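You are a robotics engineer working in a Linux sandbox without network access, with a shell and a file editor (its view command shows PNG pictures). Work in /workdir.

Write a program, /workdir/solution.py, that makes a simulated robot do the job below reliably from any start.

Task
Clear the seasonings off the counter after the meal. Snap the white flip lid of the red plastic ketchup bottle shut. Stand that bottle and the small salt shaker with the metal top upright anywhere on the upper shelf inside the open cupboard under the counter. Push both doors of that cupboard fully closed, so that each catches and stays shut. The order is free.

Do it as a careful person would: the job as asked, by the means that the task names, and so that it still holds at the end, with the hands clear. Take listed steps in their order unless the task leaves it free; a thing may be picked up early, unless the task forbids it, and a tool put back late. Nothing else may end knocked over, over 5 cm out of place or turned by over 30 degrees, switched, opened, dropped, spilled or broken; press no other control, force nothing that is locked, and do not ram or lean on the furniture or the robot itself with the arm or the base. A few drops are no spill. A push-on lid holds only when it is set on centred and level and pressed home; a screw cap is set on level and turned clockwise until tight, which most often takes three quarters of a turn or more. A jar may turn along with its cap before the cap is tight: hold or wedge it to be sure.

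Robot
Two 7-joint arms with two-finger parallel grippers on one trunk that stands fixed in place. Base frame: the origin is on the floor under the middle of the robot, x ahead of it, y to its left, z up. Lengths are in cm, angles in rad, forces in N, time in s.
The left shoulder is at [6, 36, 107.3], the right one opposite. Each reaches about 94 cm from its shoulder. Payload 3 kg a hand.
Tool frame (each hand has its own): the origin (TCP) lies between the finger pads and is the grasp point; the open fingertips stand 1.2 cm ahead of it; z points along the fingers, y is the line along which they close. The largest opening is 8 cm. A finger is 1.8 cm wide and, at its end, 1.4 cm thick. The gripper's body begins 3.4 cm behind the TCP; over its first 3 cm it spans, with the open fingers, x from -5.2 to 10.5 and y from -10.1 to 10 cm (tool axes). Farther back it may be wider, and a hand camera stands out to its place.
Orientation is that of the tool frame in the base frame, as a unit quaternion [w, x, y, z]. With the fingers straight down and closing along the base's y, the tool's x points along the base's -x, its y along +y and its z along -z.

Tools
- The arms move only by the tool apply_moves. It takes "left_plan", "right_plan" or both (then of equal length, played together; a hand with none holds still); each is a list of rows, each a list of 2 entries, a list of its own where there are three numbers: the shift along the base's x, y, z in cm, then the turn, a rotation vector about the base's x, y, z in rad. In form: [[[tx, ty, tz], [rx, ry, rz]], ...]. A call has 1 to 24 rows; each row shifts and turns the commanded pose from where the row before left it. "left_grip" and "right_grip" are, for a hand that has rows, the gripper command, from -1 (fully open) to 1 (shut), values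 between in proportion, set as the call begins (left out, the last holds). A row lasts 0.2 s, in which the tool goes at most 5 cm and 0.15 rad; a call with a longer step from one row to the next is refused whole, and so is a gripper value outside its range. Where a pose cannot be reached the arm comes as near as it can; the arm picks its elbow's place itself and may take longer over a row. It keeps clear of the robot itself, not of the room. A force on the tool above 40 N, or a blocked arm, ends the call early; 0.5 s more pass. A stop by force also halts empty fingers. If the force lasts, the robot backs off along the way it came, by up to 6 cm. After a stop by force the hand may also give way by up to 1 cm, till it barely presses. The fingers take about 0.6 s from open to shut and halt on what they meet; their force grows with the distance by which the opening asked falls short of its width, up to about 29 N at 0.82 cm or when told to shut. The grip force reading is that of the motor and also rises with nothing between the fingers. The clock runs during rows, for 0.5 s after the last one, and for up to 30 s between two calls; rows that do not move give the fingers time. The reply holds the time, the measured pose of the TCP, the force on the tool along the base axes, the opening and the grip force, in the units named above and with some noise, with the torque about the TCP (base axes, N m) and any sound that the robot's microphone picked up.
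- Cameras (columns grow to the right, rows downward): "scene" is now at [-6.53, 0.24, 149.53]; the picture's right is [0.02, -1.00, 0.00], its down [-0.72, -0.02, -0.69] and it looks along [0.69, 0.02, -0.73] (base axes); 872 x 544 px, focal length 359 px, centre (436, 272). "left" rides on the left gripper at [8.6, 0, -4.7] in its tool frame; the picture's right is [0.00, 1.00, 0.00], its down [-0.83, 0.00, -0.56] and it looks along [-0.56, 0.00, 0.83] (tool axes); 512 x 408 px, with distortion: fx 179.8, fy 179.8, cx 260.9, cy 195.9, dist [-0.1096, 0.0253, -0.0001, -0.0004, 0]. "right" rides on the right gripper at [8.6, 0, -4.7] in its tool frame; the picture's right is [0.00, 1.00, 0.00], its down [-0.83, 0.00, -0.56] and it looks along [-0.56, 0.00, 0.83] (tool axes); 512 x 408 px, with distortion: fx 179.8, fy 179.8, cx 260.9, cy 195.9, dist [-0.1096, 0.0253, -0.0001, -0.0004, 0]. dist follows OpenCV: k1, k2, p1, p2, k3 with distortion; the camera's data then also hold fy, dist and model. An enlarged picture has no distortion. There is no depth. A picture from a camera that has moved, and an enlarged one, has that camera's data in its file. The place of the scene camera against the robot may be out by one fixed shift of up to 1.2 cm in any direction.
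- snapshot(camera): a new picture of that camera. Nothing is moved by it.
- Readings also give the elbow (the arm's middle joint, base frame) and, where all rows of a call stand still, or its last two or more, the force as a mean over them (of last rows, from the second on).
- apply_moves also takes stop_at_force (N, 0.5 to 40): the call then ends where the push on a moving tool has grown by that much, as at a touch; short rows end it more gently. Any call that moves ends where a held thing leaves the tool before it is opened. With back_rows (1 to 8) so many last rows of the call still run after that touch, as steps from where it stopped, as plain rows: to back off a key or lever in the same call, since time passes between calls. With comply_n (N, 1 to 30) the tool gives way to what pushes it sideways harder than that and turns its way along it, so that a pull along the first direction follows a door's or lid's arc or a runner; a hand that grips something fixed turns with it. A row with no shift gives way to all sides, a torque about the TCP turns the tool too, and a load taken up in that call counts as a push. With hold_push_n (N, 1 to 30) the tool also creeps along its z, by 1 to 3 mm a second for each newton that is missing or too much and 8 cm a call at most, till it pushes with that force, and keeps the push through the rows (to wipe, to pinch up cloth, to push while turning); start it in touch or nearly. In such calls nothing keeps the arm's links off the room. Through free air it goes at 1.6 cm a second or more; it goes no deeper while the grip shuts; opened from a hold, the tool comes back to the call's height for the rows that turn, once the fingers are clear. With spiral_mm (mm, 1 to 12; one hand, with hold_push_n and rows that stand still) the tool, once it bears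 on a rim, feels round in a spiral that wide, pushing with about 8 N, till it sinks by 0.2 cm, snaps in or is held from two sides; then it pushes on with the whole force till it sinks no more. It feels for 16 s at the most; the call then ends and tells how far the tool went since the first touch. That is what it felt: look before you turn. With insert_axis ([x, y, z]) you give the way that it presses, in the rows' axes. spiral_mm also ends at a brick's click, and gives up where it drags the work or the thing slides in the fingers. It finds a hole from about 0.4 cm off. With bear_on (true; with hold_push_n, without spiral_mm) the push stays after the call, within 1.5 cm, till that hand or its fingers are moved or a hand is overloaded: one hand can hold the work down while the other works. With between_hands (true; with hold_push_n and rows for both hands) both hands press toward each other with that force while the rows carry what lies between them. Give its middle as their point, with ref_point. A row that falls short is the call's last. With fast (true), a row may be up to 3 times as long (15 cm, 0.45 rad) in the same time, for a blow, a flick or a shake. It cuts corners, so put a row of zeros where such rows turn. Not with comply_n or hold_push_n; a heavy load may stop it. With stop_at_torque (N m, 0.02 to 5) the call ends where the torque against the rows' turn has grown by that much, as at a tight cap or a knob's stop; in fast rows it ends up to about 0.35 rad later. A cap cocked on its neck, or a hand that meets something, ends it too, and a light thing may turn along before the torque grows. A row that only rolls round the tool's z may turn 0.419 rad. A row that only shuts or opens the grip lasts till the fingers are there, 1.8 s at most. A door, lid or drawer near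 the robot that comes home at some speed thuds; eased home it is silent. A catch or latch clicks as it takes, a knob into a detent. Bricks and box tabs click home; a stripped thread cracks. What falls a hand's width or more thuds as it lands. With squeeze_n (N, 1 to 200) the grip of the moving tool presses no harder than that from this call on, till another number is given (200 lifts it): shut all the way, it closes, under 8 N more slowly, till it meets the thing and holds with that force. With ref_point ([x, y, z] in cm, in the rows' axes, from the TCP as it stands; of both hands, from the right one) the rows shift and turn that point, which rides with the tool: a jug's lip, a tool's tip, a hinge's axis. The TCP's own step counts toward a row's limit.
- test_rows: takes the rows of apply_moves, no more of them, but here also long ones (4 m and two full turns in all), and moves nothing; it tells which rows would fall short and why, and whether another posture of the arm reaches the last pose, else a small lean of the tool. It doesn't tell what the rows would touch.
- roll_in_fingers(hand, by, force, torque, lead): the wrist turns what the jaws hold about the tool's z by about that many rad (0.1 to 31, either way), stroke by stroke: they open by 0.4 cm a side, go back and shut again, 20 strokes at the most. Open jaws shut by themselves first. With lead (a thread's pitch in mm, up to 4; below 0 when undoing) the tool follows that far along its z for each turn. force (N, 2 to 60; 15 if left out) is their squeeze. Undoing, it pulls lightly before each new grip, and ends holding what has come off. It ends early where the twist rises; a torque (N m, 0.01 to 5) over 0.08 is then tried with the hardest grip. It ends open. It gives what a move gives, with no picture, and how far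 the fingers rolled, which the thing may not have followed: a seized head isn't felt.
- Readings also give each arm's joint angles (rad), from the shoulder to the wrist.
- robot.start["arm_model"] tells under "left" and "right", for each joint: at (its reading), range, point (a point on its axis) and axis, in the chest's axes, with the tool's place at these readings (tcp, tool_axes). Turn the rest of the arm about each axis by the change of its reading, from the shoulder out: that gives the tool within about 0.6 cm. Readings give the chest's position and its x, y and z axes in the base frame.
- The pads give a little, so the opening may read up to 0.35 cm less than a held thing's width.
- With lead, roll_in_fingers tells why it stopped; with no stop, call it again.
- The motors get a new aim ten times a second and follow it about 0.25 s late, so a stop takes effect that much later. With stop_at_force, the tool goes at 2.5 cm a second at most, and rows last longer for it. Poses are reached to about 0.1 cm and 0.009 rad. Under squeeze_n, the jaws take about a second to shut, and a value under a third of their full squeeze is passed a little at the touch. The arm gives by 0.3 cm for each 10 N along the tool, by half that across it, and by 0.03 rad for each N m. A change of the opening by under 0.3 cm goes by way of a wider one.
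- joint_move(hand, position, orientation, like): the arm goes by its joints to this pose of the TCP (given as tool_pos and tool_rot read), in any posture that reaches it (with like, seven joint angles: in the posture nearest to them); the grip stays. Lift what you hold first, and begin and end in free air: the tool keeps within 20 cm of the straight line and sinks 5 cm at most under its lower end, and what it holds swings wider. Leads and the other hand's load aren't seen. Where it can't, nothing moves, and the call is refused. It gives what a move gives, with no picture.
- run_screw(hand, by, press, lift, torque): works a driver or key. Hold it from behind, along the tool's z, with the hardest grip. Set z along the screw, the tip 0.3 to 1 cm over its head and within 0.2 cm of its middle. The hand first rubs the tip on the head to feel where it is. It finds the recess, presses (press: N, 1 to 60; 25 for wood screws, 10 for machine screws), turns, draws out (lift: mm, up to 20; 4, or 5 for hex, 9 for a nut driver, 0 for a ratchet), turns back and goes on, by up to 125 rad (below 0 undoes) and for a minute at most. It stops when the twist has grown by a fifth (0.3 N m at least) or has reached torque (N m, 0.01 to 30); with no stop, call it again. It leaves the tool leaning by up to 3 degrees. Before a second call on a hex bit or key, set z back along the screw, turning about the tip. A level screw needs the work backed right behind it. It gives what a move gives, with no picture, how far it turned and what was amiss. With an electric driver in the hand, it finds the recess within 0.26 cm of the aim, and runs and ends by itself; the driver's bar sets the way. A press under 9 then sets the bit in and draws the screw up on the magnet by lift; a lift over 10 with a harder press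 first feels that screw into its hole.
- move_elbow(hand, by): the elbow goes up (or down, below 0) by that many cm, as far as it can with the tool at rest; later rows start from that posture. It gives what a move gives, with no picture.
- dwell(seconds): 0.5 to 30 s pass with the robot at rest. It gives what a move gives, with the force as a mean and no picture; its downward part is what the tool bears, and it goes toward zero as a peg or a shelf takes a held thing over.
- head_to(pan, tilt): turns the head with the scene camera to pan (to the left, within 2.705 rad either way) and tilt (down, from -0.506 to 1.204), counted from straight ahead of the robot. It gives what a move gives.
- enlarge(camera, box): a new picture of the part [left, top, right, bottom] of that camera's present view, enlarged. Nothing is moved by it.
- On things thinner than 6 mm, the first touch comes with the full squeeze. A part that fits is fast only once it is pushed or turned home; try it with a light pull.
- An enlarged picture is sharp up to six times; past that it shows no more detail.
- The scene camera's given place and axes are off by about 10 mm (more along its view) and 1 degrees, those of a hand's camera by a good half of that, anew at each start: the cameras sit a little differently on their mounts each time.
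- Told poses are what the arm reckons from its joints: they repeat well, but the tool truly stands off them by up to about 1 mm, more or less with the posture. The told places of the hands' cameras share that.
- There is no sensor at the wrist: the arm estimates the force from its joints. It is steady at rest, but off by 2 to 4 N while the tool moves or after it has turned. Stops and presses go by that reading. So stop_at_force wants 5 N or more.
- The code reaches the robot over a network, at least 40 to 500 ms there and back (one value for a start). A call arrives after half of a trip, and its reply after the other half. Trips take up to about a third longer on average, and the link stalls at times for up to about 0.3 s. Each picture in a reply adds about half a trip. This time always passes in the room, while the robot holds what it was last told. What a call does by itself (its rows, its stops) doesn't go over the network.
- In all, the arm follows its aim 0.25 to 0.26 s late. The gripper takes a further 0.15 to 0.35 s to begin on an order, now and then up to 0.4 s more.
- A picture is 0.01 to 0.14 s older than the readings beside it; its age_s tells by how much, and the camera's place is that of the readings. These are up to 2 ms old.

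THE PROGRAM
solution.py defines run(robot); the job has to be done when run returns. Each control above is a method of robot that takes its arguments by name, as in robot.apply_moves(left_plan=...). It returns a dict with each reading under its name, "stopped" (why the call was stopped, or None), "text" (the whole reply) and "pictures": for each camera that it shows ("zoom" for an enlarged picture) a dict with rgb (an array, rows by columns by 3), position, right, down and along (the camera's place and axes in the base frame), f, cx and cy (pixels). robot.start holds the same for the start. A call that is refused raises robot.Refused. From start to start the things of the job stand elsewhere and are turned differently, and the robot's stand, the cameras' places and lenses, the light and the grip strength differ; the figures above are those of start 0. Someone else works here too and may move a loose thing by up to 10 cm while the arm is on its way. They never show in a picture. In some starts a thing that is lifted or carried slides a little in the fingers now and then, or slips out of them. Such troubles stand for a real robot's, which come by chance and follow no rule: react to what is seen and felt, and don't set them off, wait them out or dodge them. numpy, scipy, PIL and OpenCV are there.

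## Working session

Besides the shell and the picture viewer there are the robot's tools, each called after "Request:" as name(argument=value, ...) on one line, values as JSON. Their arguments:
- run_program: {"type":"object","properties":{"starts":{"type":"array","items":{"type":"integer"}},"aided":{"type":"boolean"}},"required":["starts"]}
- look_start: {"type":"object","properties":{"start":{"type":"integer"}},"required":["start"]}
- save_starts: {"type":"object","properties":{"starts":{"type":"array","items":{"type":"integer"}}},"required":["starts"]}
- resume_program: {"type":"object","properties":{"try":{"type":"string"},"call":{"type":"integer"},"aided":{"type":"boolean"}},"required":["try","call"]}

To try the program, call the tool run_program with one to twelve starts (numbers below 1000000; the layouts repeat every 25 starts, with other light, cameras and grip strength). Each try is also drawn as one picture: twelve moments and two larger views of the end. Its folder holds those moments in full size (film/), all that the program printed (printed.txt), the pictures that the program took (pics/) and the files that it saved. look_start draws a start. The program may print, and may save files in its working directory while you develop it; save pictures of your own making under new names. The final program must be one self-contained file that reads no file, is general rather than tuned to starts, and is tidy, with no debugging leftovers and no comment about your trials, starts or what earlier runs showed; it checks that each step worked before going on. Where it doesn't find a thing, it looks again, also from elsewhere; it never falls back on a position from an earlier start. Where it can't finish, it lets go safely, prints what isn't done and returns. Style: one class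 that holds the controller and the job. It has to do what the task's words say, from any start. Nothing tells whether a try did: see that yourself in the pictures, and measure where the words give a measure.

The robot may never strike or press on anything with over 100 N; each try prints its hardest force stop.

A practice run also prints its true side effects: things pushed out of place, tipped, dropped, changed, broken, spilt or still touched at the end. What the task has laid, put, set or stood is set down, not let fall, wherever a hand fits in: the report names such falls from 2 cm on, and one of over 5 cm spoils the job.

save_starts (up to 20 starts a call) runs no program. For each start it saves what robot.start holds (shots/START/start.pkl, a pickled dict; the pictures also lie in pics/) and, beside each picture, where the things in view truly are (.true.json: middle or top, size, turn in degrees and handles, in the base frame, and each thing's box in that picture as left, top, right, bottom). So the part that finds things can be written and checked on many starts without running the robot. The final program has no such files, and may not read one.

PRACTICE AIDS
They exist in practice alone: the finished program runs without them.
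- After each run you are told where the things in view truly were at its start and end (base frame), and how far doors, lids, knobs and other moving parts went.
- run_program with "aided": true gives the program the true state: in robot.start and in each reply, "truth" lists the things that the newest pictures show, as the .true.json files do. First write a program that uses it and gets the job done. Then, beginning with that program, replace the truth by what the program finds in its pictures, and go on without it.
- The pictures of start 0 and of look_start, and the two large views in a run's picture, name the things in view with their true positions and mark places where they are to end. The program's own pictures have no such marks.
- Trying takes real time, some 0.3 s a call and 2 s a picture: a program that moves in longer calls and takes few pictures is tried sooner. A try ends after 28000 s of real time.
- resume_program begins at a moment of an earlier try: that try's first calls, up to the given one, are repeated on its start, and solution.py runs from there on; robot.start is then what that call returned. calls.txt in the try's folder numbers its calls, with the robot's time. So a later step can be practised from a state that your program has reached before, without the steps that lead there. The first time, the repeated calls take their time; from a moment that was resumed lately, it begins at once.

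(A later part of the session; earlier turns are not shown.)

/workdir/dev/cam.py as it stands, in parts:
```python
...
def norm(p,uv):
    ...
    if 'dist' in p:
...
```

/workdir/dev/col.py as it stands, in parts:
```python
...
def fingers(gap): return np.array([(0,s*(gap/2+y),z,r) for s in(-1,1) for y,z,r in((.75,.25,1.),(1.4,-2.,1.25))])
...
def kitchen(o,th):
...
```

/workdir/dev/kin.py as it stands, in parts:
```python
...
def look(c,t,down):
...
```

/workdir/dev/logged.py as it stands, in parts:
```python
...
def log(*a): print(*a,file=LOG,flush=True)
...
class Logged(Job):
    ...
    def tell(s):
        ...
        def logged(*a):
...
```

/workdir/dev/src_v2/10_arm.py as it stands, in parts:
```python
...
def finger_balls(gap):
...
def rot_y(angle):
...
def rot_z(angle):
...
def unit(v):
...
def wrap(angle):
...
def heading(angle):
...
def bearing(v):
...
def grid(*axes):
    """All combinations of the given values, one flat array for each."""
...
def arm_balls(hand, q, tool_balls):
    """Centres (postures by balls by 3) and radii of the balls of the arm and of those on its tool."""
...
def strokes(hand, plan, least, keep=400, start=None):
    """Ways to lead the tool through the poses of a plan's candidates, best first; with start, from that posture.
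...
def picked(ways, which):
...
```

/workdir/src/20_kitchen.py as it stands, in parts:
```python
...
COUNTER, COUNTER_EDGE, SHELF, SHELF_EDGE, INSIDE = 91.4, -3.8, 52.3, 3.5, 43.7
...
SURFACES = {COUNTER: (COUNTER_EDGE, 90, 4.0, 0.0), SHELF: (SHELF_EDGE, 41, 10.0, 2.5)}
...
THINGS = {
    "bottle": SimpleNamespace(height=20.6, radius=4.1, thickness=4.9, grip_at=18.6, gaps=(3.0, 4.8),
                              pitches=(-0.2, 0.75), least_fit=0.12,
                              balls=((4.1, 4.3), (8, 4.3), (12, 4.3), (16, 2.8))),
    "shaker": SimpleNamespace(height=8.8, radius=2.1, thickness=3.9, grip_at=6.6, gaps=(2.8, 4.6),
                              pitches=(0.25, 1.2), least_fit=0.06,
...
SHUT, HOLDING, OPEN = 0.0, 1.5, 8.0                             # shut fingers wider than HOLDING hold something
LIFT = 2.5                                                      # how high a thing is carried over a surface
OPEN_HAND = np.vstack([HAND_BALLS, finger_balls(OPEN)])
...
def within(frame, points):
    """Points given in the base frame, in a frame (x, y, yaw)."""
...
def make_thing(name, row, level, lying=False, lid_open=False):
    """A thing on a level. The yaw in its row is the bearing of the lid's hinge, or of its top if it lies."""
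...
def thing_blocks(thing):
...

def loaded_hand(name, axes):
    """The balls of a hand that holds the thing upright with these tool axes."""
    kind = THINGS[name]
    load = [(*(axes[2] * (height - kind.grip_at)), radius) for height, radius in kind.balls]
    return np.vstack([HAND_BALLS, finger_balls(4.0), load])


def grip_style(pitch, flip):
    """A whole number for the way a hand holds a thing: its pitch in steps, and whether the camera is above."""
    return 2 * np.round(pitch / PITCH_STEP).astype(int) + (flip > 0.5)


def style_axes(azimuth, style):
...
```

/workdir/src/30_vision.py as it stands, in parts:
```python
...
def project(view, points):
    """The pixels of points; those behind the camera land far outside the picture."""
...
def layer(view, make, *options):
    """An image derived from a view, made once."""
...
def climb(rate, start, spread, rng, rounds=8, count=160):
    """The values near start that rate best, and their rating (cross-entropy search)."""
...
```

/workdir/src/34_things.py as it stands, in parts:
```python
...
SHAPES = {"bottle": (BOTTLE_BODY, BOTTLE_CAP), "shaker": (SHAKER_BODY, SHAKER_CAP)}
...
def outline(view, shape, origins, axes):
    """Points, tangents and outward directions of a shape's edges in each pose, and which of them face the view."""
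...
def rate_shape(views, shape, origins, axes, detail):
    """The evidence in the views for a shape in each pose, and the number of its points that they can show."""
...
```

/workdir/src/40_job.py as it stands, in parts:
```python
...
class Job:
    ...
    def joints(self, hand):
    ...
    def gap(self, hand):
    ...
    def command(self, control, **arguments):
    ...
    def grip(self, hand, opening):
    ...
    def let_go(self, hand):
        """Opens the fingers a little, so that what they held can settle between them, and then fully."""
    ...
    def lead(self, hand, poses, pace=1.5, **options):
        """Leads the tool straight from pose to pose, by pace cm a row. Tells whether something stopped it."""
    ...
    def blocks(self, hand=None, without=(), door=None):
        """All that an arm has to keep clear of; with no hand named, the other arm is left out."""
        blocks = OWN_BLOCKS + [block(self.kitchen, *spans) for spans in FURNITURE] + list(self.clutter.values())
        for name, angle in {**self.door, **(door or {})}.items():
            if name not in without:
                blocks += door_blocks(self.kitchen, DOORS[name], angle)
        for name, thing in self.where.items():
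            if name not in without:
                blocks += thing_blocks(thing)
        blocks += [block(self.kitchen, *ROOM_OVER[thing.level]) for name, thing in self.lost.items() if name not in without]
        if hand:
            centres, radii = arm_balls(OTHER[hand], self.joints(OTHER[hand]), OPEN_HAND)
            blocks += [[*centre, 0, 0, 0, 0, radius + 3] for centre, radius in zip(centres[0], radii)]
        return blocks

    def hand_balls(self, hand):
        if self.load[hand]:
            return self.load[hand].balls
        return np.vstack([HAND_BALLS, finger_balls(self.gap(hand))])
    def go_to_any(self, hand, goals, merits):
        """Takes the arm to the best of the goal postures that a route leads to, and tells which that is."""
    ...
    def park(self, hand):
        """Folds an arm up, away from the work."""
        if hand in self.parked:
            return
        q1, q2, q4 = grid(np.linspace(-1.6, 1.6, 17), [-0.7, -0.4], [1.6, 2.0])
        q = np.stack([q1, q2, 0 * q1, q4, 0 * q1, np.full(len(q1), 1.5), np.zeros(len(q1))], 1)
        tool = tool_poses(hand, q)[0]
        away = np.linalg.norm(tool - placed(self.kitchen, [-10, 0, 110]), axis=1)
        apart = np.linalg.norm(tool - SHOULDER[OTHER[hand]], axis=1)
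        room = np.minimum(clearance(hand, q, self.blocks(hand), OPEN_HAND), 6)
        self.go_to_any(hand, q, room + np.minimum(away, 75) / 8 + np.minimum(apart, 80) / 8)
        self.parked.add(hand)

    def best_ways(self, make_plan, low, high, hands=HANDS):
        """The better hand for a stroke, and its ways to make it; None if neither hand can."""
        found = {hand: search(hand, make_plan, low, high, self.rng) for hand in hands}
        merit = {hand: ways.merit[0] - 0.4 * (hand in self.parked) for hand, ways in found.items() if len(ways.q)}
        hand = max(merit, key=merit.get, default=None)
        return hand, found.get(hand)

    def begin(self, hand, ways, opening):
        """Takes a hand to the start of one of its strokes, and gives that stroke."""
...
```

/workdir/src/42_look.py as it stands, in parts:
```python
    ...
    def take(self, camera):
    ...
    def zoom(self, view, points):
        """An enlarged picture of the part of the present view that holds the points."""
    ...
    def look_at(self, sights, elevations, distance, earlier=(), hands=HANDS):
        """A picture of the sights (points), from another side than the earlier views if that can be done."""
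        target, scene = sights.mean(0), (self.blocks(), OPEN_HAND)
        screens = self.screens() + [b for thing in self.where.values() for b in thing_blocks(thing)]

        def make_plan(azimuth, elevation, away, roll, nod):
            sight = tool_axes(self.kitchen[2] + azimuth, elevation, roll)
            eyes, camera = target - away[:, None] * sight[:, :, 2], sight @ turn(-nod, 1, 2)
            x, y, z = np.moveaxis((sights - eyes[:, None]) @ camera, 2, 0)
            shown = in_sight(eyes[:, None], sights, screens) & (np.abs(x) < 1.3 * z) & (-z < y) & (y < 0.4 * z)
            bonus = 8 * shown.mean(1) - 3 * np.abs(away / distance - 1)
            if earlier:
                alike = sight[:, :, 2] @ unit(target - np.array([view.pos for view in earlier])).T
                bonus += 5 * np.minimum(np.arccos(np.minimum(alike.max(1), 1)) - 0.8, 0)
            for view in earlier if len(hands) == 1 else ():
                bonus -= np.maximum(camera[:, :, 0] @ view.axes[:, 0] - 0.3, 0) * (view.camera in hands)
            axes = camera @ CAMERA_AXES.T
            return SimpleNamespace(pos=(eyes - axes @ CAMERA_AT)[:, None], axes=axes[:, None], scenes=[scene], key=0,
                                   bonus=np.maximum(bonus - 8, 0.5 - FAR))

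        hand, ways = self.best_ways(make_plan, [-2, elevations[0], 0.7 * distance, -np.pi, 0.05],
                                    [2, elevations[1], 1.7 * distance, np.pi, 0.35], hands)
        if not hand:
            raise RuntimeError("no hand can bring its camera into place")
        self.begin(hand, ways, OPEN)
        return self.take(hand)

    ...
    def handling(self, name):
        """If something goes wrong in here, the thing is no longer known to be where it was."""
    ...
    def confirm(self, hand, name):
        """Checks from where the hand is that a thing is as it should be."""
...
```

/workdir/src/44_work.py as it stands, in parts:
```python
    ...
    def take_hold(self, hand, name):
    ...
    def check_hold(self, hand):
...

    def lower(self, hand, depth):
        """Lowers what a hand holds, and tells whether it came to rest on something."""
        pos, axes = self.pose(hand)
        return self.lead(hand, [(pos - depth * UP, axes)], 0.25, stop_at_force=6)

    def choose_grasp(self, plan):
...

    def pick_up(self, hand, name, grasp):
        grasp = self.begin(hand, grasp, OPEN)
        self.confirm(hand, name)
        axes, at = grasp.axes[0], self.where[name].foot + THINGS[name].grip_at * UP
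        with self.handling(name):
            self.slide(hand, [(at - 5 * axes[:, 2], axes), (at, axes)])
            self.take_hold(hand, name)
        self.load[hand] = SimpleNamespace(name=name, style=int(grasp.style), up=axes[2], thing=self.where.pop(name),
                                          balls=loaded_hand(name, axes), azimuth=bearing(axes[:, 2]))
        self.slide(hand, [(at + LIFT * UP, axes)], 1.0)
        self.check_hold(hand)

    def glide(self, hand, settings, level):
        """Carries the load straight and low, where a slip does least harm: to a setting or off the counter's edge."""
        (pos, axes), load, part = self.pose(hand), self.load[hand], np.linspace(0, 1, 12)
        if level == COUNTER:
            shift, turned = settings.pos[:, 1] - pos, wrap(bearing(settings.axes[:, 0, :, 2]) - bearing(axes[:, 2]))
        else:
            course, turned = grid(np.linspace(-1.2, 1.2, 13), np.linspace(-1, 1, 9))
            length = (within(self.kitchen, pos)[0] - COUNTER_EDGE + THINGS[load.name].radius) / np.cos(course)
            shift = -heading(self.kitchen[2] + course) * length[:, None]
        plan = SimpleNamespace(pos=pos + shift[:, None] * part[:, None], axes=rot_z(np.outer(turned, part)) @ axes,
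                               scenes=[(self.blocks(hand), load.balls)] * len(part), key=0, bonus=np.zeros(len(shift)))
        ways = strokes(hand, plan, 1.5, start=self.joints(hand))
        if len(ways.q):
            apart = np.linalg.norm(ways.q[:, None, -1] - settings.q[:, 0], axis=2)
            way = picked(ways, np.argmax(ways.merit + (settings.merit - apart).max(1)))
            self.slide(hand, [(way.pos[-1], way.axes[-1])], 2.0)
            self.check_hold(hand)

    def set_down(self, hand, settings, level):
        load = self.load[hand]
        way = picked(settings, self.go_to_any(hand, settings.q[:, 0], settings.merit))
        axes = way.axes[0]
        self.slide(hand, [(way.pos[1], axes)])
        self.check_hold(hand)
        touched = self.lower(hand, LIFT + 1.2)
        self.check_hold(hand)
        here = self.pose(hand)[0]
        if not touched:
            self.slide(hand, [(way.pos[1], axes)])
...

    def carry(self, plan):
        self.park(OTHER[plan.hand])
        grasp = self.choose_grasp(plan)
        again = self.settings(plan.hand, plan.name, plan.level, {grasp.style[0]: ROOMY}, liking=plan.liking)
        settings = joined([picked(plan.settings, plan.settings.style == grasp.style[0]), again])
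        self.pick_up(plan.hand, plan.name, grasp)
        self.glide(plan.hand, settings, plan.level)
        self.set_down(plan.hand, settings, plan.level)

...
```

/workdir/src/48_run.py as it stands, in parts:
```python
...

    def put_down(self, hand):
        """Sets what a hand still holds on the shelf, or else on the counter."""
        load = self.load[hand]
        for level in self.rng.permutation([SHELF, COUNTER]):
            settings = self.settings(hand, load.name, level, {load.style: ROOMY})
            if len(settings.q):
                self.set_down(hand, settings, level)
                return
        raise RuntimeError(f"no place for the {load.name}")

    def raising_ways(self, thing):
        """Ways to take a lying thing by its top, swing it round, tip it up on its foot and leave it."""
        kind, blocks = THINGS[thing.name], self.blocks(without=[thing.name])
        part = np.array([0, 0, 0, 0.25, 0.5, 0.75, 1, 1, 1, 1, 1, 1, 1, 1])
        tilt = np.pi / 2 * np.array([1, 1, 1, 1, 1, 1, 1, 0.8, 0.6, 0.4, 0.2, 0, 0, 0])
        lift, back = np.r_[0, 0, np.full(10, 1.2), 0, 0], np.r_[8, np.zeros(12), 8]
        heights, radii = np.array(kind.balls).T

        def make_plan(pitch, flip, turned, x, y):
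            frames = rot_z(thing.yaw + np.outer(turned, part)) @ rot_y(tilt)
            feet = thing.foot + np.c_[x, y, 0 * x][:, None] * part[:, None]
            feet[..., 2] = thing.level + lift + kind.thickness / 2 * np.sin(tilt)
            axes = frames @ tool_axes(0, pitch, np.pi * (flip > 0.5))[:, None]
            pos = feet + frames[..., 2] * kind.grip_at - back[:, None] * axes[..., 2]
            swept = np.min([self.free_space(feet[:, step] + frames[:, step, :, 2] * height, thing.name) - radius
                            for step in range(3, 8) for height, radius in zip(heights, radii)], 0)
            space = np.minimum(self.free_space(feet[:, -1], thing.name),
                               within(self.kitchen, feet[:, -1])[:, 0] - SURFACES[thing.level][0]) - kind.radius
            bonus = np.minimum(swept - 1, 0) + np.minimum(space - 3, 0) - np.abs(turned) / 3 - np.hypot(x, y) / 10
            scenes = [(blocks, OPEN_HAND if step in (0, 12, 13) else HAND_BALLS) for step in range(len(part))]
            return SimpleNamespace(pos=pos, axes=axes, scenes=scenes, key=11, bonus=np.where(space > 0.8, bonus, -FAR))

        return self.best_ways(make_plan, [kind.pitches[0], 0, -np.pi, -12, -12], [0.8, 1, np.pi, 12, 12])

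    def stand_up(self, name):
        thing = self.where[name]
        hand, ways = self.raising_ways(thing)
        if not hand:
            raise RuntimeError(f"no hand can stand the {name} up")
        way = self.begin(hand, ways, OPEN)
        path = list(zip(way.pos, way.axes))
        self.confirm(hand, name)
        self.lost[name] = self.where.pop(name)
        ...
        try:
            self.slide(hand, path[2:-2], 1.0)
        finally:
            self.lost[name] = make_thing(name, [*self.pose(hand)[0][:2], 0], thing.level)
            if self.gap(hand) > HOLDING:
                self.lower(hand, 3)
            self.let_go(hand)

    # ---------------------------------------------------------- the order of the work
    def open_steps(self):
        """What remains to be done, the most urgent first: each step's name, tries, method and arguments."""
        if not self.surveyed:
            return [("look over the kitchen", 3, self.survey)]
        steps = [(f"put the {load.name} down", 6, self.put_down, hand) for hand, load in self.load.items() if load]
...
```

View /workdir/dev/o.png

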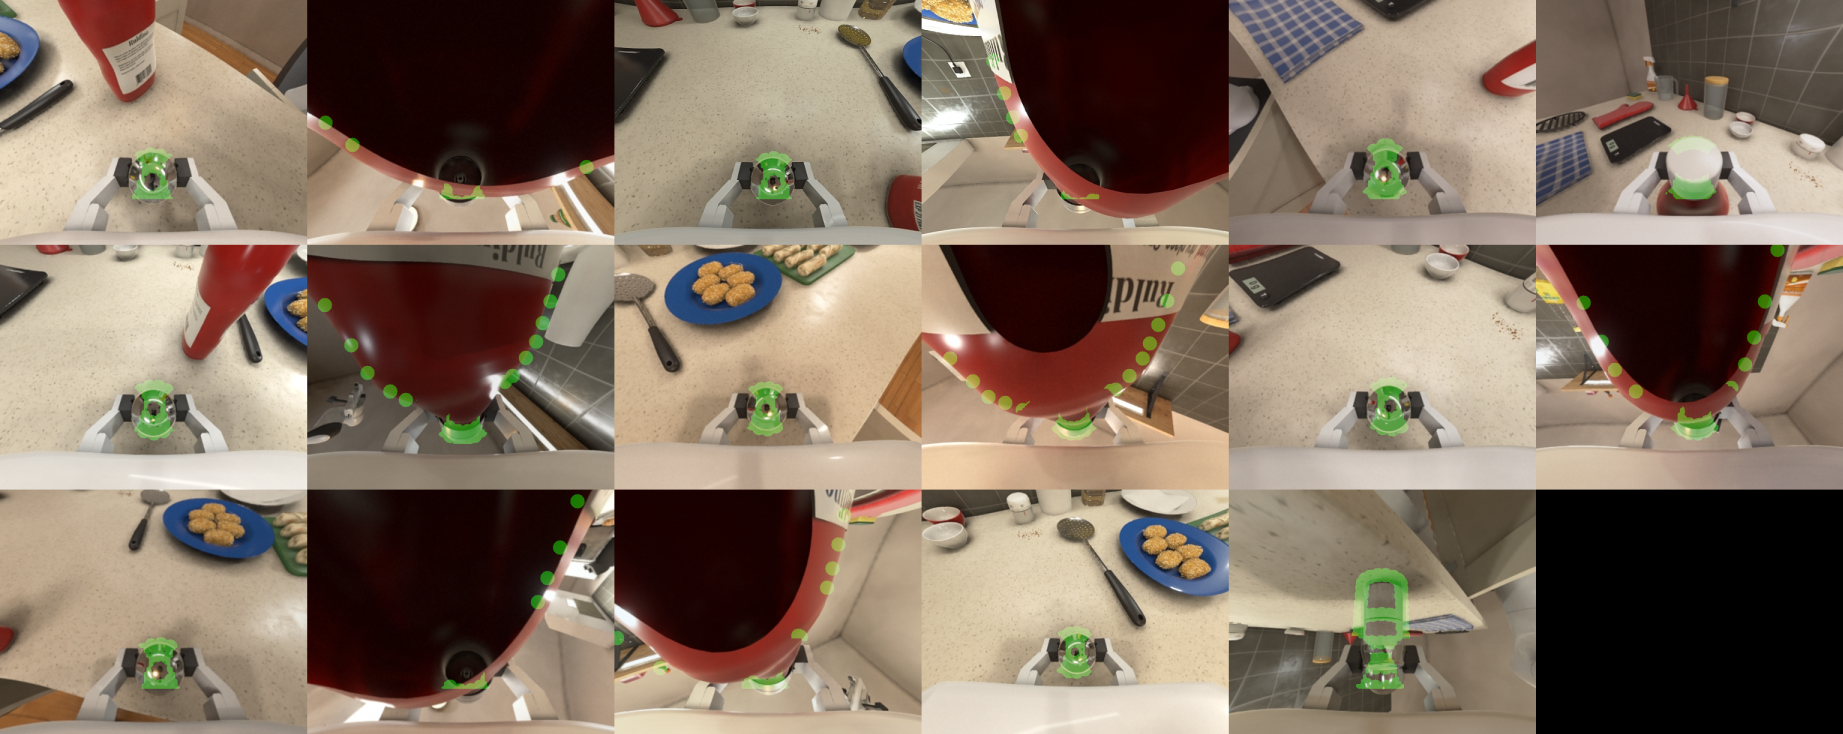

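```bash
cd /workdir && grep -h "changed by as\|stopped in row" runs/021_*/log.txt runs/022_*/log.txt | grep "gap 3" | awk '{print $6,$8}' | tr -d '],' | awk '{z=$1; b=(z>100)?110:(z>90)?98:(z>65)?70.9:58.9; printf "%.2f ", z-b} END{print ""}'
python3 - <<'E'
def sub(f,a,b):
    s=open(f).read();assert s.count(a)==1,(f,a,s.count(a));open(f,'w').write(s.replace(a,b))
def cut(f,a,b,new):
    s=open(f).read();i=s.index(a);j=s.index(b,i) if b else len(s);open(f,'w').write(s[:i]+new+s[j:])

sub('src/20_kitchen.py','LIFT = 2.5 ','LIFT = 2.0 ')
cut('src/20_kitchen.py','def loaded_hand','def grip_style','''def loaded_hand(name, axes, slack=0.0):
    """The balls of a hand that holds the thing upright with these tool axes, or by some slack askew."""
    kind = THINGS[name]
    load = [(*(axes[2] * (height - kind.grip_at)), radius + slack * (1 - height / kind.grip_at))
            for height, radius in kind.balls]
    return np.vstack([HAND_BALLS, finger_balls(4.0), load])


''')
open('src/34_things.py','a').write('''

def find_lean(thing, views, azimuth, rng):
    """The foot of a thing that rests on its level, held from an azimuth, and how far it leans that way."""
    kind = THINGS[thing.name]

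    def poses(rows):
        axes = rot_z(azimuth) @ rot_y(rows[:, 0]) @ rot_z(thing.yaw - azimuth + rows[:, 3])
        feet = thing.foot + np.c_[rows[:, 1:3], 0 * rows[:, 0]] @ rot_z(azimuth).T - kind.grip_at * axes[:, :, 2]
        feet[:, 2] = thing.level + 0.8 * kind.radius * np.abs(np.sin(rows[:, 0]))
        return feet, axes

    def rate(rows, detail):
        return sum(np.array(rate_shape(views, shape, *poses(rows), detail)) for shape in SHAPES[thing.name])

    lean, ahead = grid(np.arange(-0.7, 0.71, 0.035), np.arange(-2, 2.1, 0.4))
    rows = np.stack([lean, ahead, 0 * lean, 0 * lean], 1)
    row = rows[np.argmax(rate(rows, 0.25)[0])]
    for detail, spread in ((0.25, 1.0), (0.1, 0.4)):
        row, _ = climb(lambda rows, detail=detail: rate(rows, detail)[0], row,
                       spread * np.array([0.03, 0.3, 0.3, 0.15]), rng, 4, 60)
    (evidence,), (count,) = rate(row[None], 0.1)
    if evidence < kind.least_fit * max(count, 30):
        raise RuntimeError(f"the {thing.name} is not seen in the fingers")
    return poses(row[None])[0][0], row[0]


def likeness(before, after, thing):
    """How alike (1 at most) a held thing's edges are in two pictures of the hand's camera."""
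    points = np.vstack([outline(after, shape, thing.foot[None], thing.axes[None])[0][0] for shape in SHAPES[thing.name]])
    region = np.zeros(after.clear.shape, np.uint8)
    cv2.fillConvexPoly(region, cv2.convexHull(np.clip(project(after, points), -999, 999).astype(np.int32)), 1)
    region = (cv2.dilate(region, np.ones((15, 15))) > 0) & (after.clear > 0.5)
    fields = []
    for view in (before, after):
        xx, xy, yy = layer(view, slopes, 1.0)[region].T
        fields.append((np.stack([xx - yy, 2 * xy]) / (np.hypot(xx - yy, 2 * xy) + 0.08 ** 2)).ravel())
    return np.corrcoef(fields)[0, 1]
''')

# ---- planning helpers
sub('src/40_job.py','''        if hand:
            centres, radii = arm_balls(OTHER[hand], self.joints(OTHER[hand]), OPEN_HAND)
            blocks += [[*centre, 0, 0, 0, 0, radius + 3] for centre, radius in zip(centres[0], radii)]
        return blocks
''','''        if hand:
            blocks += self.arm_blocks(OTHER[hand], np.vstack([OPEN_HAND, self.hand_balls(OTHER[hand])]), 3)
        return blocks

    def arm_blocks(self, hand, tool_balls, pad):
        centres, radii = arm_balls(hand, self.joints(hand), tool_balls)
        return [[*centre, 0, 0, 0, 0, radius + pad] for centre, radius in zip(centres[0], radii)]
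''')
sub('src/40_job.py','''        """Folds an arm up, away from the work."""
        if hand in self.parked:''','''        """Folds an empty arm up, away from the work."""
        if hand in self.parked or self.load[hand]:''')
sub('src/40_job.py','''    def best_ways(self''','''    def ways_from_here(self, hand, pos, axes, balls, least, bonus=0.0):
        """The free ones, best first, of the candidate rows of poses that lead on from where the tool is."""
        plan = SimpleNamespace(pos=pos, axes=axes, scenes=[(self.blocks(hand), balls)] * pos.shape[1], key=0,
                               bonus=np.zeros(len(pos)) + bonus)
        return strokes(hand, plan, least, start=self.joints(hand))

    def best_ways(self''')
sub('src/42_look.py','''        target, scene = sights.mean(0), (self.blocks(), OPEN_HAND)
        screens = self.screens() + [b for thing in self.where.values() for b in thing_blocks(thing)]
''','''        target, scene = sights.mean(0), (self.blocks(), OPEN_HAND)
        screens = self.screens() + [b for thing in self.where.values() for b in thing_blocks(thing)]
        for hand in filter(self.load.get, HANDS):
            hands, scene = [OTHER[hand]], (self.blocks(OTHER[hand]), OPEN_HAND)
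            screens += self.arm_blocks(hand, HAND_BALLS, 0)
''')

# ---- carrying
sub('src/44_work.py','''    def lower(self, hand, depth):
        """Lowers what a hand holds, and tells whether it came to rest on something."""
        pos, axes = self.pose(hand)
        return self.lead(hand, [(pos - depth * UP, axes)], 0.25, stop_at_force=6)
''','''    def held_thing(self, hand):
        """The load as it should hang in the fingers."""
        (pos, axes), load = self.pose(hand), self.load[hand]
        return make_thing(load.name, [*pos[:2], bearing(axes[:, 2]) + load.yaw], pos[2] - THINGS[load.name].grip_at,
                          lid_open=load.lid_open)

    def looks_shifted(self, hand):
        """Whether the hand's camera shows the load otherwise than at the last look."""
        self.check_hold(hand)
        load = self.load[hand]
        before, load.view = load.view, self.take(hand)
        return likeness(before, load.view, self.held_thing(hand)) < 0.4

    def lower(self, hand, level):
        """Lowers the load's foot as far as to a level, and tells whether it met something before that."""
        pos, axes = self.pose(hand)
        met = self.lead(hand, [(pos + (level - self.held_thing(hand).level) * UP, axes)], 0.25, stop_at_force=6)
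        self.check_hold(hand)
        return met

    def feel_free(self, hand):
        """Checks that the load, carried low over the counter, has not slid down onto it."""
        pose = self.pose(hand)
        if self.lower(hand, COUNTER + 0.6):
            raise RuntimeError(f"the {self.load[hand].name} slid in the fingers")
        self.slide(hand, [pose])
''')
cut('src/44_work.py','    def pick_up(','    def carry(','''    def pick_up(self, hand, name, grasp):
        grasp = self.begin(hand, grasp, OPEN)
        self.confirm(hand, name)
        axes, at = grasp.axes[0], self.where[name].foot + THINGS[name].grip_at * UP
        with self.handling(name):
            self.slide(hand, [(at - 5 * axes[:, 2], axes), (at, axes)])
            self.take_hold(hand, name)
        self.note_load(hand, self.where.pop(name), axes)
        self.slide(hand, [(at + LIFT * UP, axes)], 1.0)
        if self.looks_shifted(hand):
            self.feel_free(hand)

    def note_load(self, hand, thing, axes):
        self.load[hand] = SimpleNamespace(name=thing.name, lid_open=thing.lid_open, view=self.take(hand), up=axes[2],
                                          style=int(grip_style(math.asin(-axes[2, 2]), axes[2, 0] + 0.5)),
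                                          yaw=thing.yaw - bearing(axes[:, 2]), balls=loaded_hand(thing.name, axes))

    def glide(self, hand, settings, level):
        """Carries the load straight and low over the counter, to a setting on it or off its edge."""
        (pos, axes), load, part = self.pose(hand), self.load[hand], np.linspace(0, 1, 13)
        if level == COUNTER:
            shift, turned = settings.pos[:, 1] - pos, wrap(bearing(settings.axes[:, 0, :, 2]) - bearing(axes[:, 2]))
            inner = 1.0
        else:
            course, turned = grid(np.linspace(-1.2, 1.2, 13), np.linspace(-1, 1, 9))
            depth, radius = within(self.kitchen, pos)[0] - COUNTER_EDGE, THINGS[load.name].radius
            shift = -heading(self.kitchen[2] + course) * ((depth + radius) / np.cos(course))[:, None]
            inner = max(depth - radius - 0.5, 0) / (depth + radius)
        ways = self.ways_from_here(hand, pos + shift[:, None] * part[:, None], rot_z(np.outer(turned, part)) @ axes,
                                   load.balls, LIFT - 0.9)
        if not len(ways.q):
            return
        apart = np.linalg.norm(ways.q[:, None, -1] - settings.q[:, 0], axis=2)
        best = ways.index[np.argmax(ways.merit + (settings.merit - apart).max(1))]
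        legs = np.linspace(0, inner, int(inner * np.linalg.norm(shift[best]) / 15) + 2)[1:]
        *stops, end = [(pos + done * shift[best], rot_z(done * turned[best]) @ axes) for done in (*legs, 1.0)]
        for stop in stops:
            self.slide(hand, [stop], 2.0)
            if self.looks_shifted(hand):
                self.feel_free(hand)
        if inner < 1:
            self.slide(hand, [end], 2.0)
            if self.looks_shifted(hand):
                self.slide(hand, [(place + LIFT * UP, held) for place, held in (end, stops[-1])])
                self.feel_free(hand)
                self.slide(hand, [end], 2.0)

    def set_down(self, hand, settings, level):
        way = picked(settings, self.go_to_any(hand, settings.q[:, 0], settings.merit))
        self.lead(hand, [(way.pos[1], way.axes[1])], stop_at_force=12)
        self.check_hold(hand)
        self.release(hand, level)

    def release(self, hand, level, askew=False):
        """Lowers the load onto the surface under it, sees to it that it stands upright, and leaves it."""
        name, above = self.load[hand].name, self.pose(hand)
        if not self.lower(hand, level - 1.2):
            self.slide(hand, [above])
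            raise RuntimeError(f"the {name} did not meet anything to stand on")
        held = self.held_thing(hand)
        thing = make_thing(name, held.row, level, lid_open=held.lid_open)
        if askew or held.level > level + 0.9:
            with suppress(RuntimeError):
                self.straighten(hand, thing)
        self.let_go(hand)
        self.load[hand] = None
        (pos, axes), (aside, rise) = self.pose(hand), grid([0, -0.3, 0.3], [0, 0.3, 0.8])
        back = unit(np.outer(aside, axes[:, 1]) + np.outer(rise, UP) - axes[:, 2])
        places = pos - 3 * axes[:, 2] + back[:, None] * np.array([[0], [2.5], [5]])
        ways = self.ways_from_here(hand, places, axes, OPEN_HAND, -1, -3 * np.hypot(aside, rise))
        self.where[name] = thing
        with self.handling(name):
            self.slide(hand, [(place, axes) for place in (ways.pos[0] if len(ways.q) else places[0])[::2]])
        self.confirm(hand, name)

    def straighten(self, hand, thing):
        """Turns the load upright on its foot, watched by the other hand's camera, and notes where it then stands."""
        height = THINGS[thing.name].height
        for _ in range(3):
            (pos, axes), views = self.pose(hand), []
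            sights = thing.foot + np.outer([0.1, 0.3, 0.6], height * UP)
            for _ in range(2):
                views.append(self.look_at(sights, (0.25, 0.9), 28 + height / 2, views))
                views.append(self.zoom(views[-1], (sights[:, None] + (3 + height / 3) * CORNERS).reshape(-1, 3)))
            foot, lean = find_lean(make_thing(thing.name, self.held_thing(hand).row, thing.level), views,
                                   bearing(axes[:, 2]), self.rng)
            thing.row[:2] = thing.foot[:2] = foot[:2]
            if abs(lean) < 0.06:
                return
            share, across = np.linspace(1, 0.4, 7), heading(bearing(axes[:, 2]) + np.pi / 2)
            turns = Rotation.from_rotvec(np.outer(-lean * np.outer(share, [0, 0.5, 1]), across)).as_matrix()
            turns = turns.reshape(len(share), -1, 3, 3)
            ways = self.ways_from_here(hand, foot + 0.4 * UP + turns @ (pos - foot), turns @ axes, HAND_BALLS, 0.3,
                                       10 * (share - 1))
            if not len(ways.q):
                return
            self.slide(hand, list(zip(ways.pos[0], ways.axes[0])), 0.7)
            self.lower(hand, self.held_thing(hand).level - 2.5)

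''')
cut('src/48_run.py','    def put_down(','    def raising_ways(','''    def put_down(self, hand):
        """Sets what a hand still holds down where it is, or else on a free place on the shelf or the counter."""
        load, held = self.load[hand], self.held_thing(hand)
        depth = within(self.kitchen, held.foot)[0] - THINGS[load.name].radius
        for level, (edge, *_) in SURFACES.items():
            if depth > edge and -1 < held.level - level < 2.5 * LIFT:
                self.release(hand, level)
                return
        load.balls = loaded_hand(load.name, style_axes(0, load.style), slack=3)
        for level in self.rng.permutation(list(SURFACES)):
            settings = self.settings(hand, load.name, level, {load.style: ROOMY})
            if len(settings.q):
                self.set_down(hand, settings, level)
                return
        raise RuntimeError(f"no place for the {load.name}")

''')
cut('src/48_run.py','''        try:
            self.slide(hand, path[2:-2], 1.0)''','    # ---------------------------------------------------------- the order','''        try:
            self.slide(hand, path[2:-2], 1.0)
        except RuntimeError:
            self.lead(hand, [(self.pose(hand)[0] - 3 * UP, self.pose(hand)[1])], 0.25, stop_at_force=6)
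            self.let_go(hand)
            raise
        del self.lost[name]
        axes = way.axes[-1]
        self.note_load(hand, make_thing(name, [0, 0, bearing(axes[:, 2])], thing.level, lid_open=thing.lid_open), axes)
        self.release(hand, thing.level, askew=True)

''')
E
cat > dev/t_slip.py <<'E'
"""emulated slips: the fingers open for a moment while the thing is low over a surface"""
exec(open('/workdir/dev/logged.py').read())
_like=likeness
def likeness(a,b,t):
    v=_like(a,b,t);log('   LIKE',t.name,'%.2f'%v,'slid' if T.fresh else 'same');T.fresh=False;return v
_lean=find_lean
def find_lean(thing,views,az,rng):
    f,l=_lean(thing,views,az,rng);log('   LEAN',thing.name,f,'%.1f'%np.degrees(l),J.tell());return f,l
class T(Logged):
    fresh=False;armed=None;todo=None
    def slip(s,hand):
        s.command('apply_moves',**{hand+'_plan':[[[0,0,0],[0,0,0]]],hand+'_grip':1-(s.gap(hand)+.7)/4});s.grip(hand,SHUT);T.fresh=True;log('   SLIPPED')
    def slide(s,hand,poses,pace=1.5):
        by=sys._getframe(1).f_code.co_name;L=s.load[hand]
        if L and s.todo.get(L.name) is not None and by in('pick_up','glide') and len(poses)==1:
            s.todo[L.name]-=1
            p,a=s.pose(hand);deep=within(s.kitchen,poses[0][0])[0]>COUNTER_EDGE
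            if s.todo[L.name]<0 or not deep:
                s.todo[L.name]=None;f=1 if by=='pick_up' else s.r.uniform(.1,.8) if deep else .1
                mid=Rotation.from_rotvec(f*Rotation.from_matrix(poses[0][1]@a.T).as_rotvec()).as_matrix()@a
                Logged.slide(s,hand,[(p+f*(poses[0][0]-p),mid)],pace);s.slip(hand)
        Logged.slide(s,hand,poses,pace)
    def release(s,hand,level,askew=False):
        L=s.load[hand]
        if level==SHELF and s.shelf.pop(L.name,False):
            p,a=s.pose(hand);b=-(4 if L.name=='bottle' else 2.5)*heading(s.kitchen[2]);Logged.slide(s,hand,[(p+b,a)]);s.slip(hand);Logged.slide(s,hand,[(p,a)])
        Logged.release(s,hand,level,askew)
    def open_steps(s): return [x for x in Logged.open_steps(s) if not x[0].startswith('shut the')]
def run(robot):
    global J
    J=T(robot);J.r=np.random.default_rng(int(robot.start['pictures']['scene']['rgb'].sum()))
    J.todo={n:int(J.r.integers(4)) for n in THINGS};J.shelf={n:J.r.random()<.5 for n in THINGS};log(J.todo,J.shelf);J.run()
E
echo "exec(open('/workdir/dev/t_slip.py').read())" > solution.py; python3 -c "
import glob;compile(''.join(open(f).read() for f in sorted(glob.glob('/workdir/src/*.py'))),'x','exec')"
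```

```text
0.26 -0.07 0.28 0.27 -0.03 0.03 0.71 -0.07 0.17 0.65 0.09 -0.04 -0.09 0.59 0.20 0.08 -0.02 2.53 2.45 0.14 0.00 0.15 -0.04 -0.01 0.20 0.03 -0.02 -0.04 0.42 
```

Request:
run_program(starts=[211,216,220,221], aided=true)

```text
start 211: the program ran to its end; ended at 476 s after 280 calls; force stops 0; side effects: none; picture: runs/023_start211/film.png
truly, at the start (base frame, cm): tomato ketchup bottle flip lid middle [81.0, 36.9, 113.0], turned to 100.0 degrees (shut 0.0, open 150.0); tomato ketchup bottle middle [81.1, 39.7, 101.2], turned 178.0 degrees; salt shaker middle [60.7, 26.1, 95.8], turned 72.0 degrees; left cupboard door middle [45.1, 24.7, 51.3], turned to 20.0 degrees (shut 0.0, open 108.0); right cupboard door middle [82.4, -35.0, 51.3], turned to 90.0 degrees (shut 0.0, open 108.0); tea towel middle [38.1, 53.6, 91.7], its own corners [[41.2, 37.2, 91.5], [41.7, 37.5, 91.7], [40.9, 38.2, 91.8], [40.6, 38.2, 91.9]], 26% lying open
truly, at the end (base frame, cm): tomato ketchup bottle flip lid middle [82.6, 9.9, 72.3], turned to -0.0 degrees (shut 0.0, open 150.0); tomato ketchup bottle middle [82.5, 9.9, 62.0], turned 145.0 degrees; top cupboard shelf top [87.9, 33.7, 52.3], turned -45.0 degrees; salt shaker middle [73.8, 15.6, 56.7], turned 53.0 degrees; left cupboard door middle [31.7, 22.3, 51.3], turned to 54.7 degrees (shut 0.0, open 108.0); right cupboard door middle [82.4, -35.0, 51.3], turned to 90.0 degrees (shut 0.0, open 108.0)
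truly, parts that move: tomato ketchup bottle flip lid turns from 0 (shut) to 150 (open) degrees: 100 at the start, -0 to 100 on the way, -0 at the end; left cupboard door turns from 0 (shut) to 108 (open) degrees: 20 at the start, 20 to 54.7 on the way, 54.7 at the end; right cupboard door turns from 0 (shut) to 108 (open) degrees: 90 at the start, 90 to 90 on the way, 90 at the end; kitchen scale tare button slides from 0 (shut) to 2 (open) mm: -0 at the start, -0 to -0 on the way, -0 at the end; dial turns from 0 (shut) to 355 (open) degrees: 0 at the start, 0 to 0 on the way, 0 at the end
Trouble while trying to put the bottle and the shaker on the shelf: the shaker slid in the fingers
Trouble while trying to put the bottle and the shaker on the shelf: the shaker slid in the fingers
Trouble while trying to put the bottle on the shelf: the bottle slid in the fingers
The job is done.

start 216: the program ran to its end; ended at 378 s after 230 calls; force stops 0; side effects: none; picture: runs/023_start216/film.png
truly, at the start (base frame, cm): tomato ketchup bottle flip lid middle [42.3, 85.4, 113.0], turned to 100.0 degrees (shut 0.0, open 150.0); tomato ketchup bottle middle [45.0, 85.7, 101.2], turned 96.0 degrees; top cupboard shelf top [33.3, 101.0, 52.3], turned 0.0 degrees; salt shaker middle [33.1, 92.8, 95.8], turned -25.0 degrees; left cupboard door middle [9.5, 64.3, 51.3], turned to 20.0 degrees (shut 0.0, open 108.0); right cupboard door middle [78.0, 48.5, 51.3], turned to 90.0 degrees (shut 0.0, open 108.0)
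truly, at the end (base frame, cm): tomato ketchup bottle flip lid middle [54.3, 81.3, 72.3], turned to -0.0 degrees (shut 0.0, open 150.0); tomato ketchup bottle middle [54.3, 81.3, 62.0], turned 46.0 degrees; top cupboard shelf top [33.3, 101.0, 52.3], turned 0.0 degrees; salt shaker middle [42.0, 79.0, 56.7], turned 153.0 degrees; left cupboard door middle [9.5, 64.3, 51.3], turned to 20.0 degrees (shut 0.0, open 108.0); right cupboard door middle [78.0, 48.5, 51.3], turned to 90.0 degrees (shut 0.0, open 108.0)
truly, parts that move: tomato ketchup bottle flip lid turns from 0 (shut) to 150 (open) degrees: 100 at the start, -0 to 100 on the way, -0 at the end; left cupboard door turns from 0 (shut) to 108 (open) degrees: 20 at the start, 20 to 20 on the way, 20 at the end; right cupboard door turns from 0 (shut) to 108 (open) degrees: 90 at the start, 90 to 90 on the way, 90 at the end; dial turns from 0 (shut) to 355 (open) degrees: 0 at the start, 0 to 0 on the way, 0 at the end
Trouble while trying to put the bottle and the shaker on the shelf: the shaker slid in the fingers
Trouble while trying to put the bottle on the shelf: the bottle slipped out of the fingers
The job is done.

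start 220: the program ran to its end; ended at 268 s after 150 calls; force stops 0; side effects: ketchup tipped; ketchup on the floor; ketchup was dropped, not set down; picture: runs/023_start220/film.png
truly, at the start (base frame, cm): tomato ketchup bottle flip lid middle [92.1, -7.3, 113.0], turned to 100.0 degrees (shut 0.0, open 150.0); tomato ketchup bottle middle [90.2, -5.4, 101.2], turned -135.0 degrees; salt shaker middle [75.5, -12.0, 95.8], turned 109.0 degrees; left cupboard door middle [59.3, -4.5, 51.3], turned to 20.0 degrees (shut 0.0, open 108.0); right cupboard door middle [43.5, -73.0, 51.3], turned to 90.0 degrees (shut 0.0, open 108.0)
truly, at the end (base frame, cm): tomato ketchup bottle flip lid middle [38.1, -1.1, 2.5], turned to -0.0 degrees (shut 0.0, open 150.0); tomato ketchup bottle middle [43.1, -10.1, 2.6], turned -151.0 degrees; salt shaker middle [74.2, -60.2, 56.7], turned 52.0 degrees; left cupboard door middle [59.3, -4.5, 51.3], turned to 20.0 degrees (shut 0.0, open 108.0); right cupboard door middle [43.5, -73.0, 51.3], turned to 90.0 degrees (shut 0.0, open 108.0)
truly, parts that move: tomato ketchup bottle flip lid turns from 0 (shut) to 150 (open) degrees: 100 at the start, -0 to 100 on the way, -0 at the end; left cupboard door turns from 0 (shut) to 108 (open) degrees: 20 at the start, 20 to 20 on the way, 20 at the end; right cupboard door turns from 0 (shut) to 108 (open) degrees: 90 at the start, 90 to 90 on the way, 90 at the end; kitchen scale tare button slides from 0 (shut) to 2 (open) mm: -0 at the start, -0 to -0 on the way, -0 at the end
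Trouble while trying to put the bottle and the shaker on the shelf: the shaker slid in the fingers
Trouble while trying to put the bottle on the shelf: the bottle slipped out of the fingers
Not done: find the bottle

start 221: the program ran to its end; ended at 281 s after 154 calls; force stops 0; side effects: ketchup tipped; ketchup on the floor; picture: runs/023_start221/film.png
truly, at the start (base frame, cm): tomato ketchup bottle flip lid middle [75.1, 18.3, 113.0], turned to 100.0 degrees (shut 0.0, open 150.0); tomato ketchup bottle middle [75.0, 15.6, 101.2], turned -3.0 degrees; salt shaker middle [66.3, 7.5, 95.8], turned 109.0 degrees; left cupboard door middle [59.3, 55.5, 51.3], turned to 20.0 degrees (shut 0.0, open 108.0); right cupboard door middle [43.5, -13.0, 51.3], turned to 90.0 degrees (shut 0.0, open 108.0)
truly, at the end (base frame, cm): tomato ketchup bottle flip lid middle [5.3, -66.4, 2.5], turned to -0.0 degrees (shut 0.0, open 150.0); tomato ketchup bottle middle [14.2, -61.2, 2.6], turned -60.0 degrees; salt shaker middle [74.2, 17.4, 56.7], turned 128.0 degrees; left cupboard door middle [59.3, 55.5, 51.3], turned to 20.0 degrees (shut 0.0, open 108.0); right cupboard door middle [43.5, -12.9, 51.3], turned to 89.8 degrees (shut 0.0, open 108.0)
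truly, parts that move: tomato ketchup bottle flip lid turns from 0 (shut) to 150 (open) degrees: 100 at the start, -0 to 100 on the way, -0 at the end; left cupboard door turns from 0 (shut) to 108 (open) degrees: 20 at the start, 20 to 20 on the way, 20 at the end; right cupboard door turns from 0 (shut) to 108 (open) degrees: 90 at the start, 89.8 to 90 on the way, 89.8 at the end; kitchen scale tare button slides from 0 (shut) to 2 (open) mm: -0 at the start, -0 to -0 on the way, -0 at the end
Trouble while trying to put the bottle and the shaker on the shelf: the shaker slid in the fingers
Trouble while trying to put the bottle on the shelf: the bottle slipped out of the fingers
Not done: find the bottle
```

```bash
cd /workdir && for s in 211 216 220 221; do echo "--- $s"; head -1 runs/023_start$s/log.txt; grep "LIKE\|LEAN\|SLIPPED\|TROUBLE" runs/023_start$s/log.txt | sed 's/  */ /g; s/ LIKE //; s/haker//; s/ottle//' | cut -c1-110 | tr '\n' ';'; echo; done; for s in 216 220 221; do echo "--- $s"; grep -B9 "bottle slipped out" runs/023_start$s/log.txt | grep -v PIC | sed 's/s\[.*//' | cut -c1-190; done
```

```text
--- 211
{'bottle': 2, 'shaker': 1} {'bottle': True, 'shaker': True}
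s -0.04 same;TROUBLE RuntimeError('the s slid in the fingers'); LEAN s [60.74 26.4 91.65] 8.5 b[81.1, 39.7, 101.2] tilt 0 s[60.8, 26.8, 95.8] tilt 1 [-0.0, 54.7, 90.0]; LEAN s [60.61 26.27 91.52] -4.0 b[81.1, 39.7, 101.2] tilt 0 s[60.7, 26.1, 96.0] tilt 8 [-0.0, 54.7, 90.0]; LEAN s [60.66 26.51 91.45] -1.7 b[81.1, 39.7, 101.2] tilt 0 s[60.7, 26.4, 95.9] tilt 4 [-0.0, 54.7, 90.0]; SLIPPED;s 0.21 slid;TROUBLE RuntimeError('the s slid in the fingers'); LEAN s [60.64 26.41 91.41] -0.2 b[81.1, 39.7, 101.2] tilt 0 s[60.7, 26.7, 95.8] tilt 0 [-0.0, 54.7, 90.0];s 0.92 same;s 0.68 same;s 0.69 same;s 0.62 same; SLIPPED; LEAN s [73.64 15.25 52.35] 1.7 b[81.1, 39.7, 101.2] tilt 0 s[73.9, 15.7, 56.7] tilt 1 [-0.0, 54.7, 90.0];b 0.97 slid;b 0.88 same; SLIPPED;b 0.26 slid;TROUBLE RuntimeError('the b slid in the fingers'); LEAN b [76.91 16.82 91.44] 0.8 b[77.0, 17.0, 101.2] tilt 0 s[73.8, 15.6, 56.7] tilt 0 [0.1, 54.7, 90.0];b 0.97 same;b 0.90 same;b 0.94 same; SLIPPED; LEAN b [82.31 9.61 52.34] 0.7 b[82.5, 10.0, 62.1] tilt 0 s[73.8, 15.6, 56.7] tilt 0 [-0.0, 54.7, 90.0];
--- 216
{'bottle': 0, 'shaker': 0} {'bottle': False, 'shaker': True}
 SLIPPED;s 0.08 slid;TROUBLE RuntimeError('the s slid in the fingers'); LEAN s [33.29 92.78 91.44] 1.4 b[45.0, 85.7, 101.2] tilt 0 s[33.2, 92.8, 95.8] tilt 0 [-0.0, 20.0, 90.0];s 0.86 same;s 0.43 same;s 0.42 same;s 0.59 same; SLIPPED; LEAN s [42.08 79.43 52.35] 1.7 b[45.0, 85.7, 101.2] tilt 0 s[41.9, 79.0, 56.7] tilt 1 [-0.0, 20.0, 90.0]; SLIPPED;TROUBLE RuntimeError('the b slipped out of the fingers'); LEAN b [50.81 86.71 91.75] -6.2 b[51.5, 86.2, 101.3] tilt 6 s[42.0, 79.0, 56.7] tilt 0 [-0.0, 20.0, 90.0]; LEAN b [51. 86.81 91.4 ] -0.0 b[50.7, 87.1, 101.2] tilt 1 s[42.0, 79.0, 56.7] tilt 0 [-0.0, 20.0, 90.0];b 0.35 slid;b 0.30 same;b 0.29 same;b 0.32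 same;
--- 220
{'bottle': 3, 'shaker': 2} {'bottle': False, 'shaker': False}
s 0.90 same;s 0.58 same; SLIPPED;s 0.05 slid;TROUBLE RuntimeError('the s slid in the fingers'); LEAN s [64.92 -1.58 91.46] -2.1 b[90.2, -5.4, 101.2] tilt 0 s[65.0, -1.3, 95.8] tilt 0 [-0.0, 20.0, 90.0];s 0.86 same;s 0.99 same;s 0.75 same;b 0.36 same;b 0.28 same;b 0.30 same; SLIPPED;TROUBLE RuntimeError('the b slipped out of the fingers');
--- 221
{'bottle': 3, 'shaker': 2} {'bottle': False, 'shaker': False}
s 0.80 same;s 0.66 same; SLIPPED;s 0.08 slid;TROUBLE RuntimeError('the s slid in the fingers'); LEAN s [64.71 3.6 91.44] 1.3 b[75.0, 15.6, 101.2] tilt 0 s[64.9, 3.8, 95.8] tilt 1 [-0.0, 20.0, 90.0];s 0.85 same;s 0.94 same;s 0.52 same;b 0.35 same;b 0.31 same;b 0.30 same; SLIPPED;TROUBLE RuntimeError('the b slipped out of the fingers');
--- 216
   FIND bottle ly0 n1 fit 0.39 ev 20 at [45.29 87.4   0.4 ]
 217.9 apply l p[44.99, 85.83, 109.99] gap 8.0 F[-2.8, -1.3, 0.1]   | b[45.0, 85.7, 101.2] tilt 0 
 219.8 apply l p[44.97, 85.83, 109.99] gap 3.89 F[-2.1, -0.7, 0.1]   | b[45.0, 85.7, 101.2] tilt 0 
 221.1 apply l p[44.99, 85.81, 111.99] gap 3.89 F[-1.0, -1.9, -3.2]   | b[45.1, 85.7, 103.2] tilt 0 
 222.2 apply l p[44.97, 85.83, 112.02] gap 4.6 F[-2.1, -2.0, -0.5]   | b[46.5, 84.8, 100.9] tilt 31 
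 223.9 apply l p[44.97, 85.83, 112.01] gap 0.0 F[-1.5, -1.6, -0.1]   | b[42.4, 84.3, 94.0] tilt 90 
   SLIPPED
 224.7 apply l p[44.92, 85.74, 112.02] gap 0.0 F[-0.9, -1.2, 0.6]   | b[42.4, 84.3, 94.0] tilt 90 
TROUBLE RuntimeError('the bottle slipped out of the fingers')
--- 220
   LIKE bottle 0.30 same
 254.3 apply r p[67.09, -0.75, 110.68] gap 3.9 F[0.5, -0.3, -1.1]   | b[67.2, -0.8, 101.9] tilt 1 
 255.0 apply r p[67.04, -0.73, 111.77] gap 3.9 F[-0.8, -0.2, -2.3]   | b[67.1, -0.8, 103.0] tilt 1 
 256.0 apply r p[66.16, -0.61, 111.9] gap 3.9 F[-0.4, -0.5, -2.6]   | b[66.2, -0.7, 103.1] tilt 1 
 257.2 apply r p[66.12, -0.58, 111.93] gap 4.58 F[-0.2, -0.7, -0.6]   | b[32.5, 0.4, 28.1] tilt 53 
 258.5 apply r p[66.12, -0.59, 111.92] gap 0.0 F[-0.3, -0.8, -0.7] thud, thud  | b[42.9, -10.2, 2.6] tilt 90 
   SLIPPED
 260.1 apply r p[58.4, 0.94, 111.84] gap 0.0 F[-1.3, 0.0, -0.5]   | b[43.1, -10.1, 2.6] tilt 90 
TROUBLE RuntimeError('the bottle slipped out of the fingers')
--- 221
   LIKE bottle 0.30 same
 264.5 apply l p[67.13, -5.15, 110.52] gap 3.9 F[0.9, 0.1, -2.2]   | b[67.1, -5.2, 101.6] tilt 0 
 265.4 apply l p[67.11, -5.19, 112.03] gap 3.9 F[-0.6, 1.3, -2.2]   | b[67.2, -5.2, 103.2] tilt 0 
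 266.4 apply l p[66.3, -7.34, 112.08] gap 3.9 F[-1.4, 1.0, -1.0]   | b[66.3, -7.4, 103.2] tilt 0 
 267.7 apply l p[66.31, -7.31, 112.11] gap 4.6 F[-1.1, 1.0, 1.8]   | b[65.0, -8.8, 101.2] tilt 25 
 269.4 apply l p[66.3, -7.34, 112.06] gap 0.0 F[-1.0, -0.4, 0.9] thud  | b[20.0, -54.1, 4.4] tilt 93 
   SLIPPED
 272.2 apply l p[58.51, -27.57, 111.99] gap 0.0 F[-3.4, 0.2, 1.9]   | b[14.2, -61.2, 2.6] tilt 90 
TROUBLE RuntimeError('the bottle slipped out of the fingers')
```

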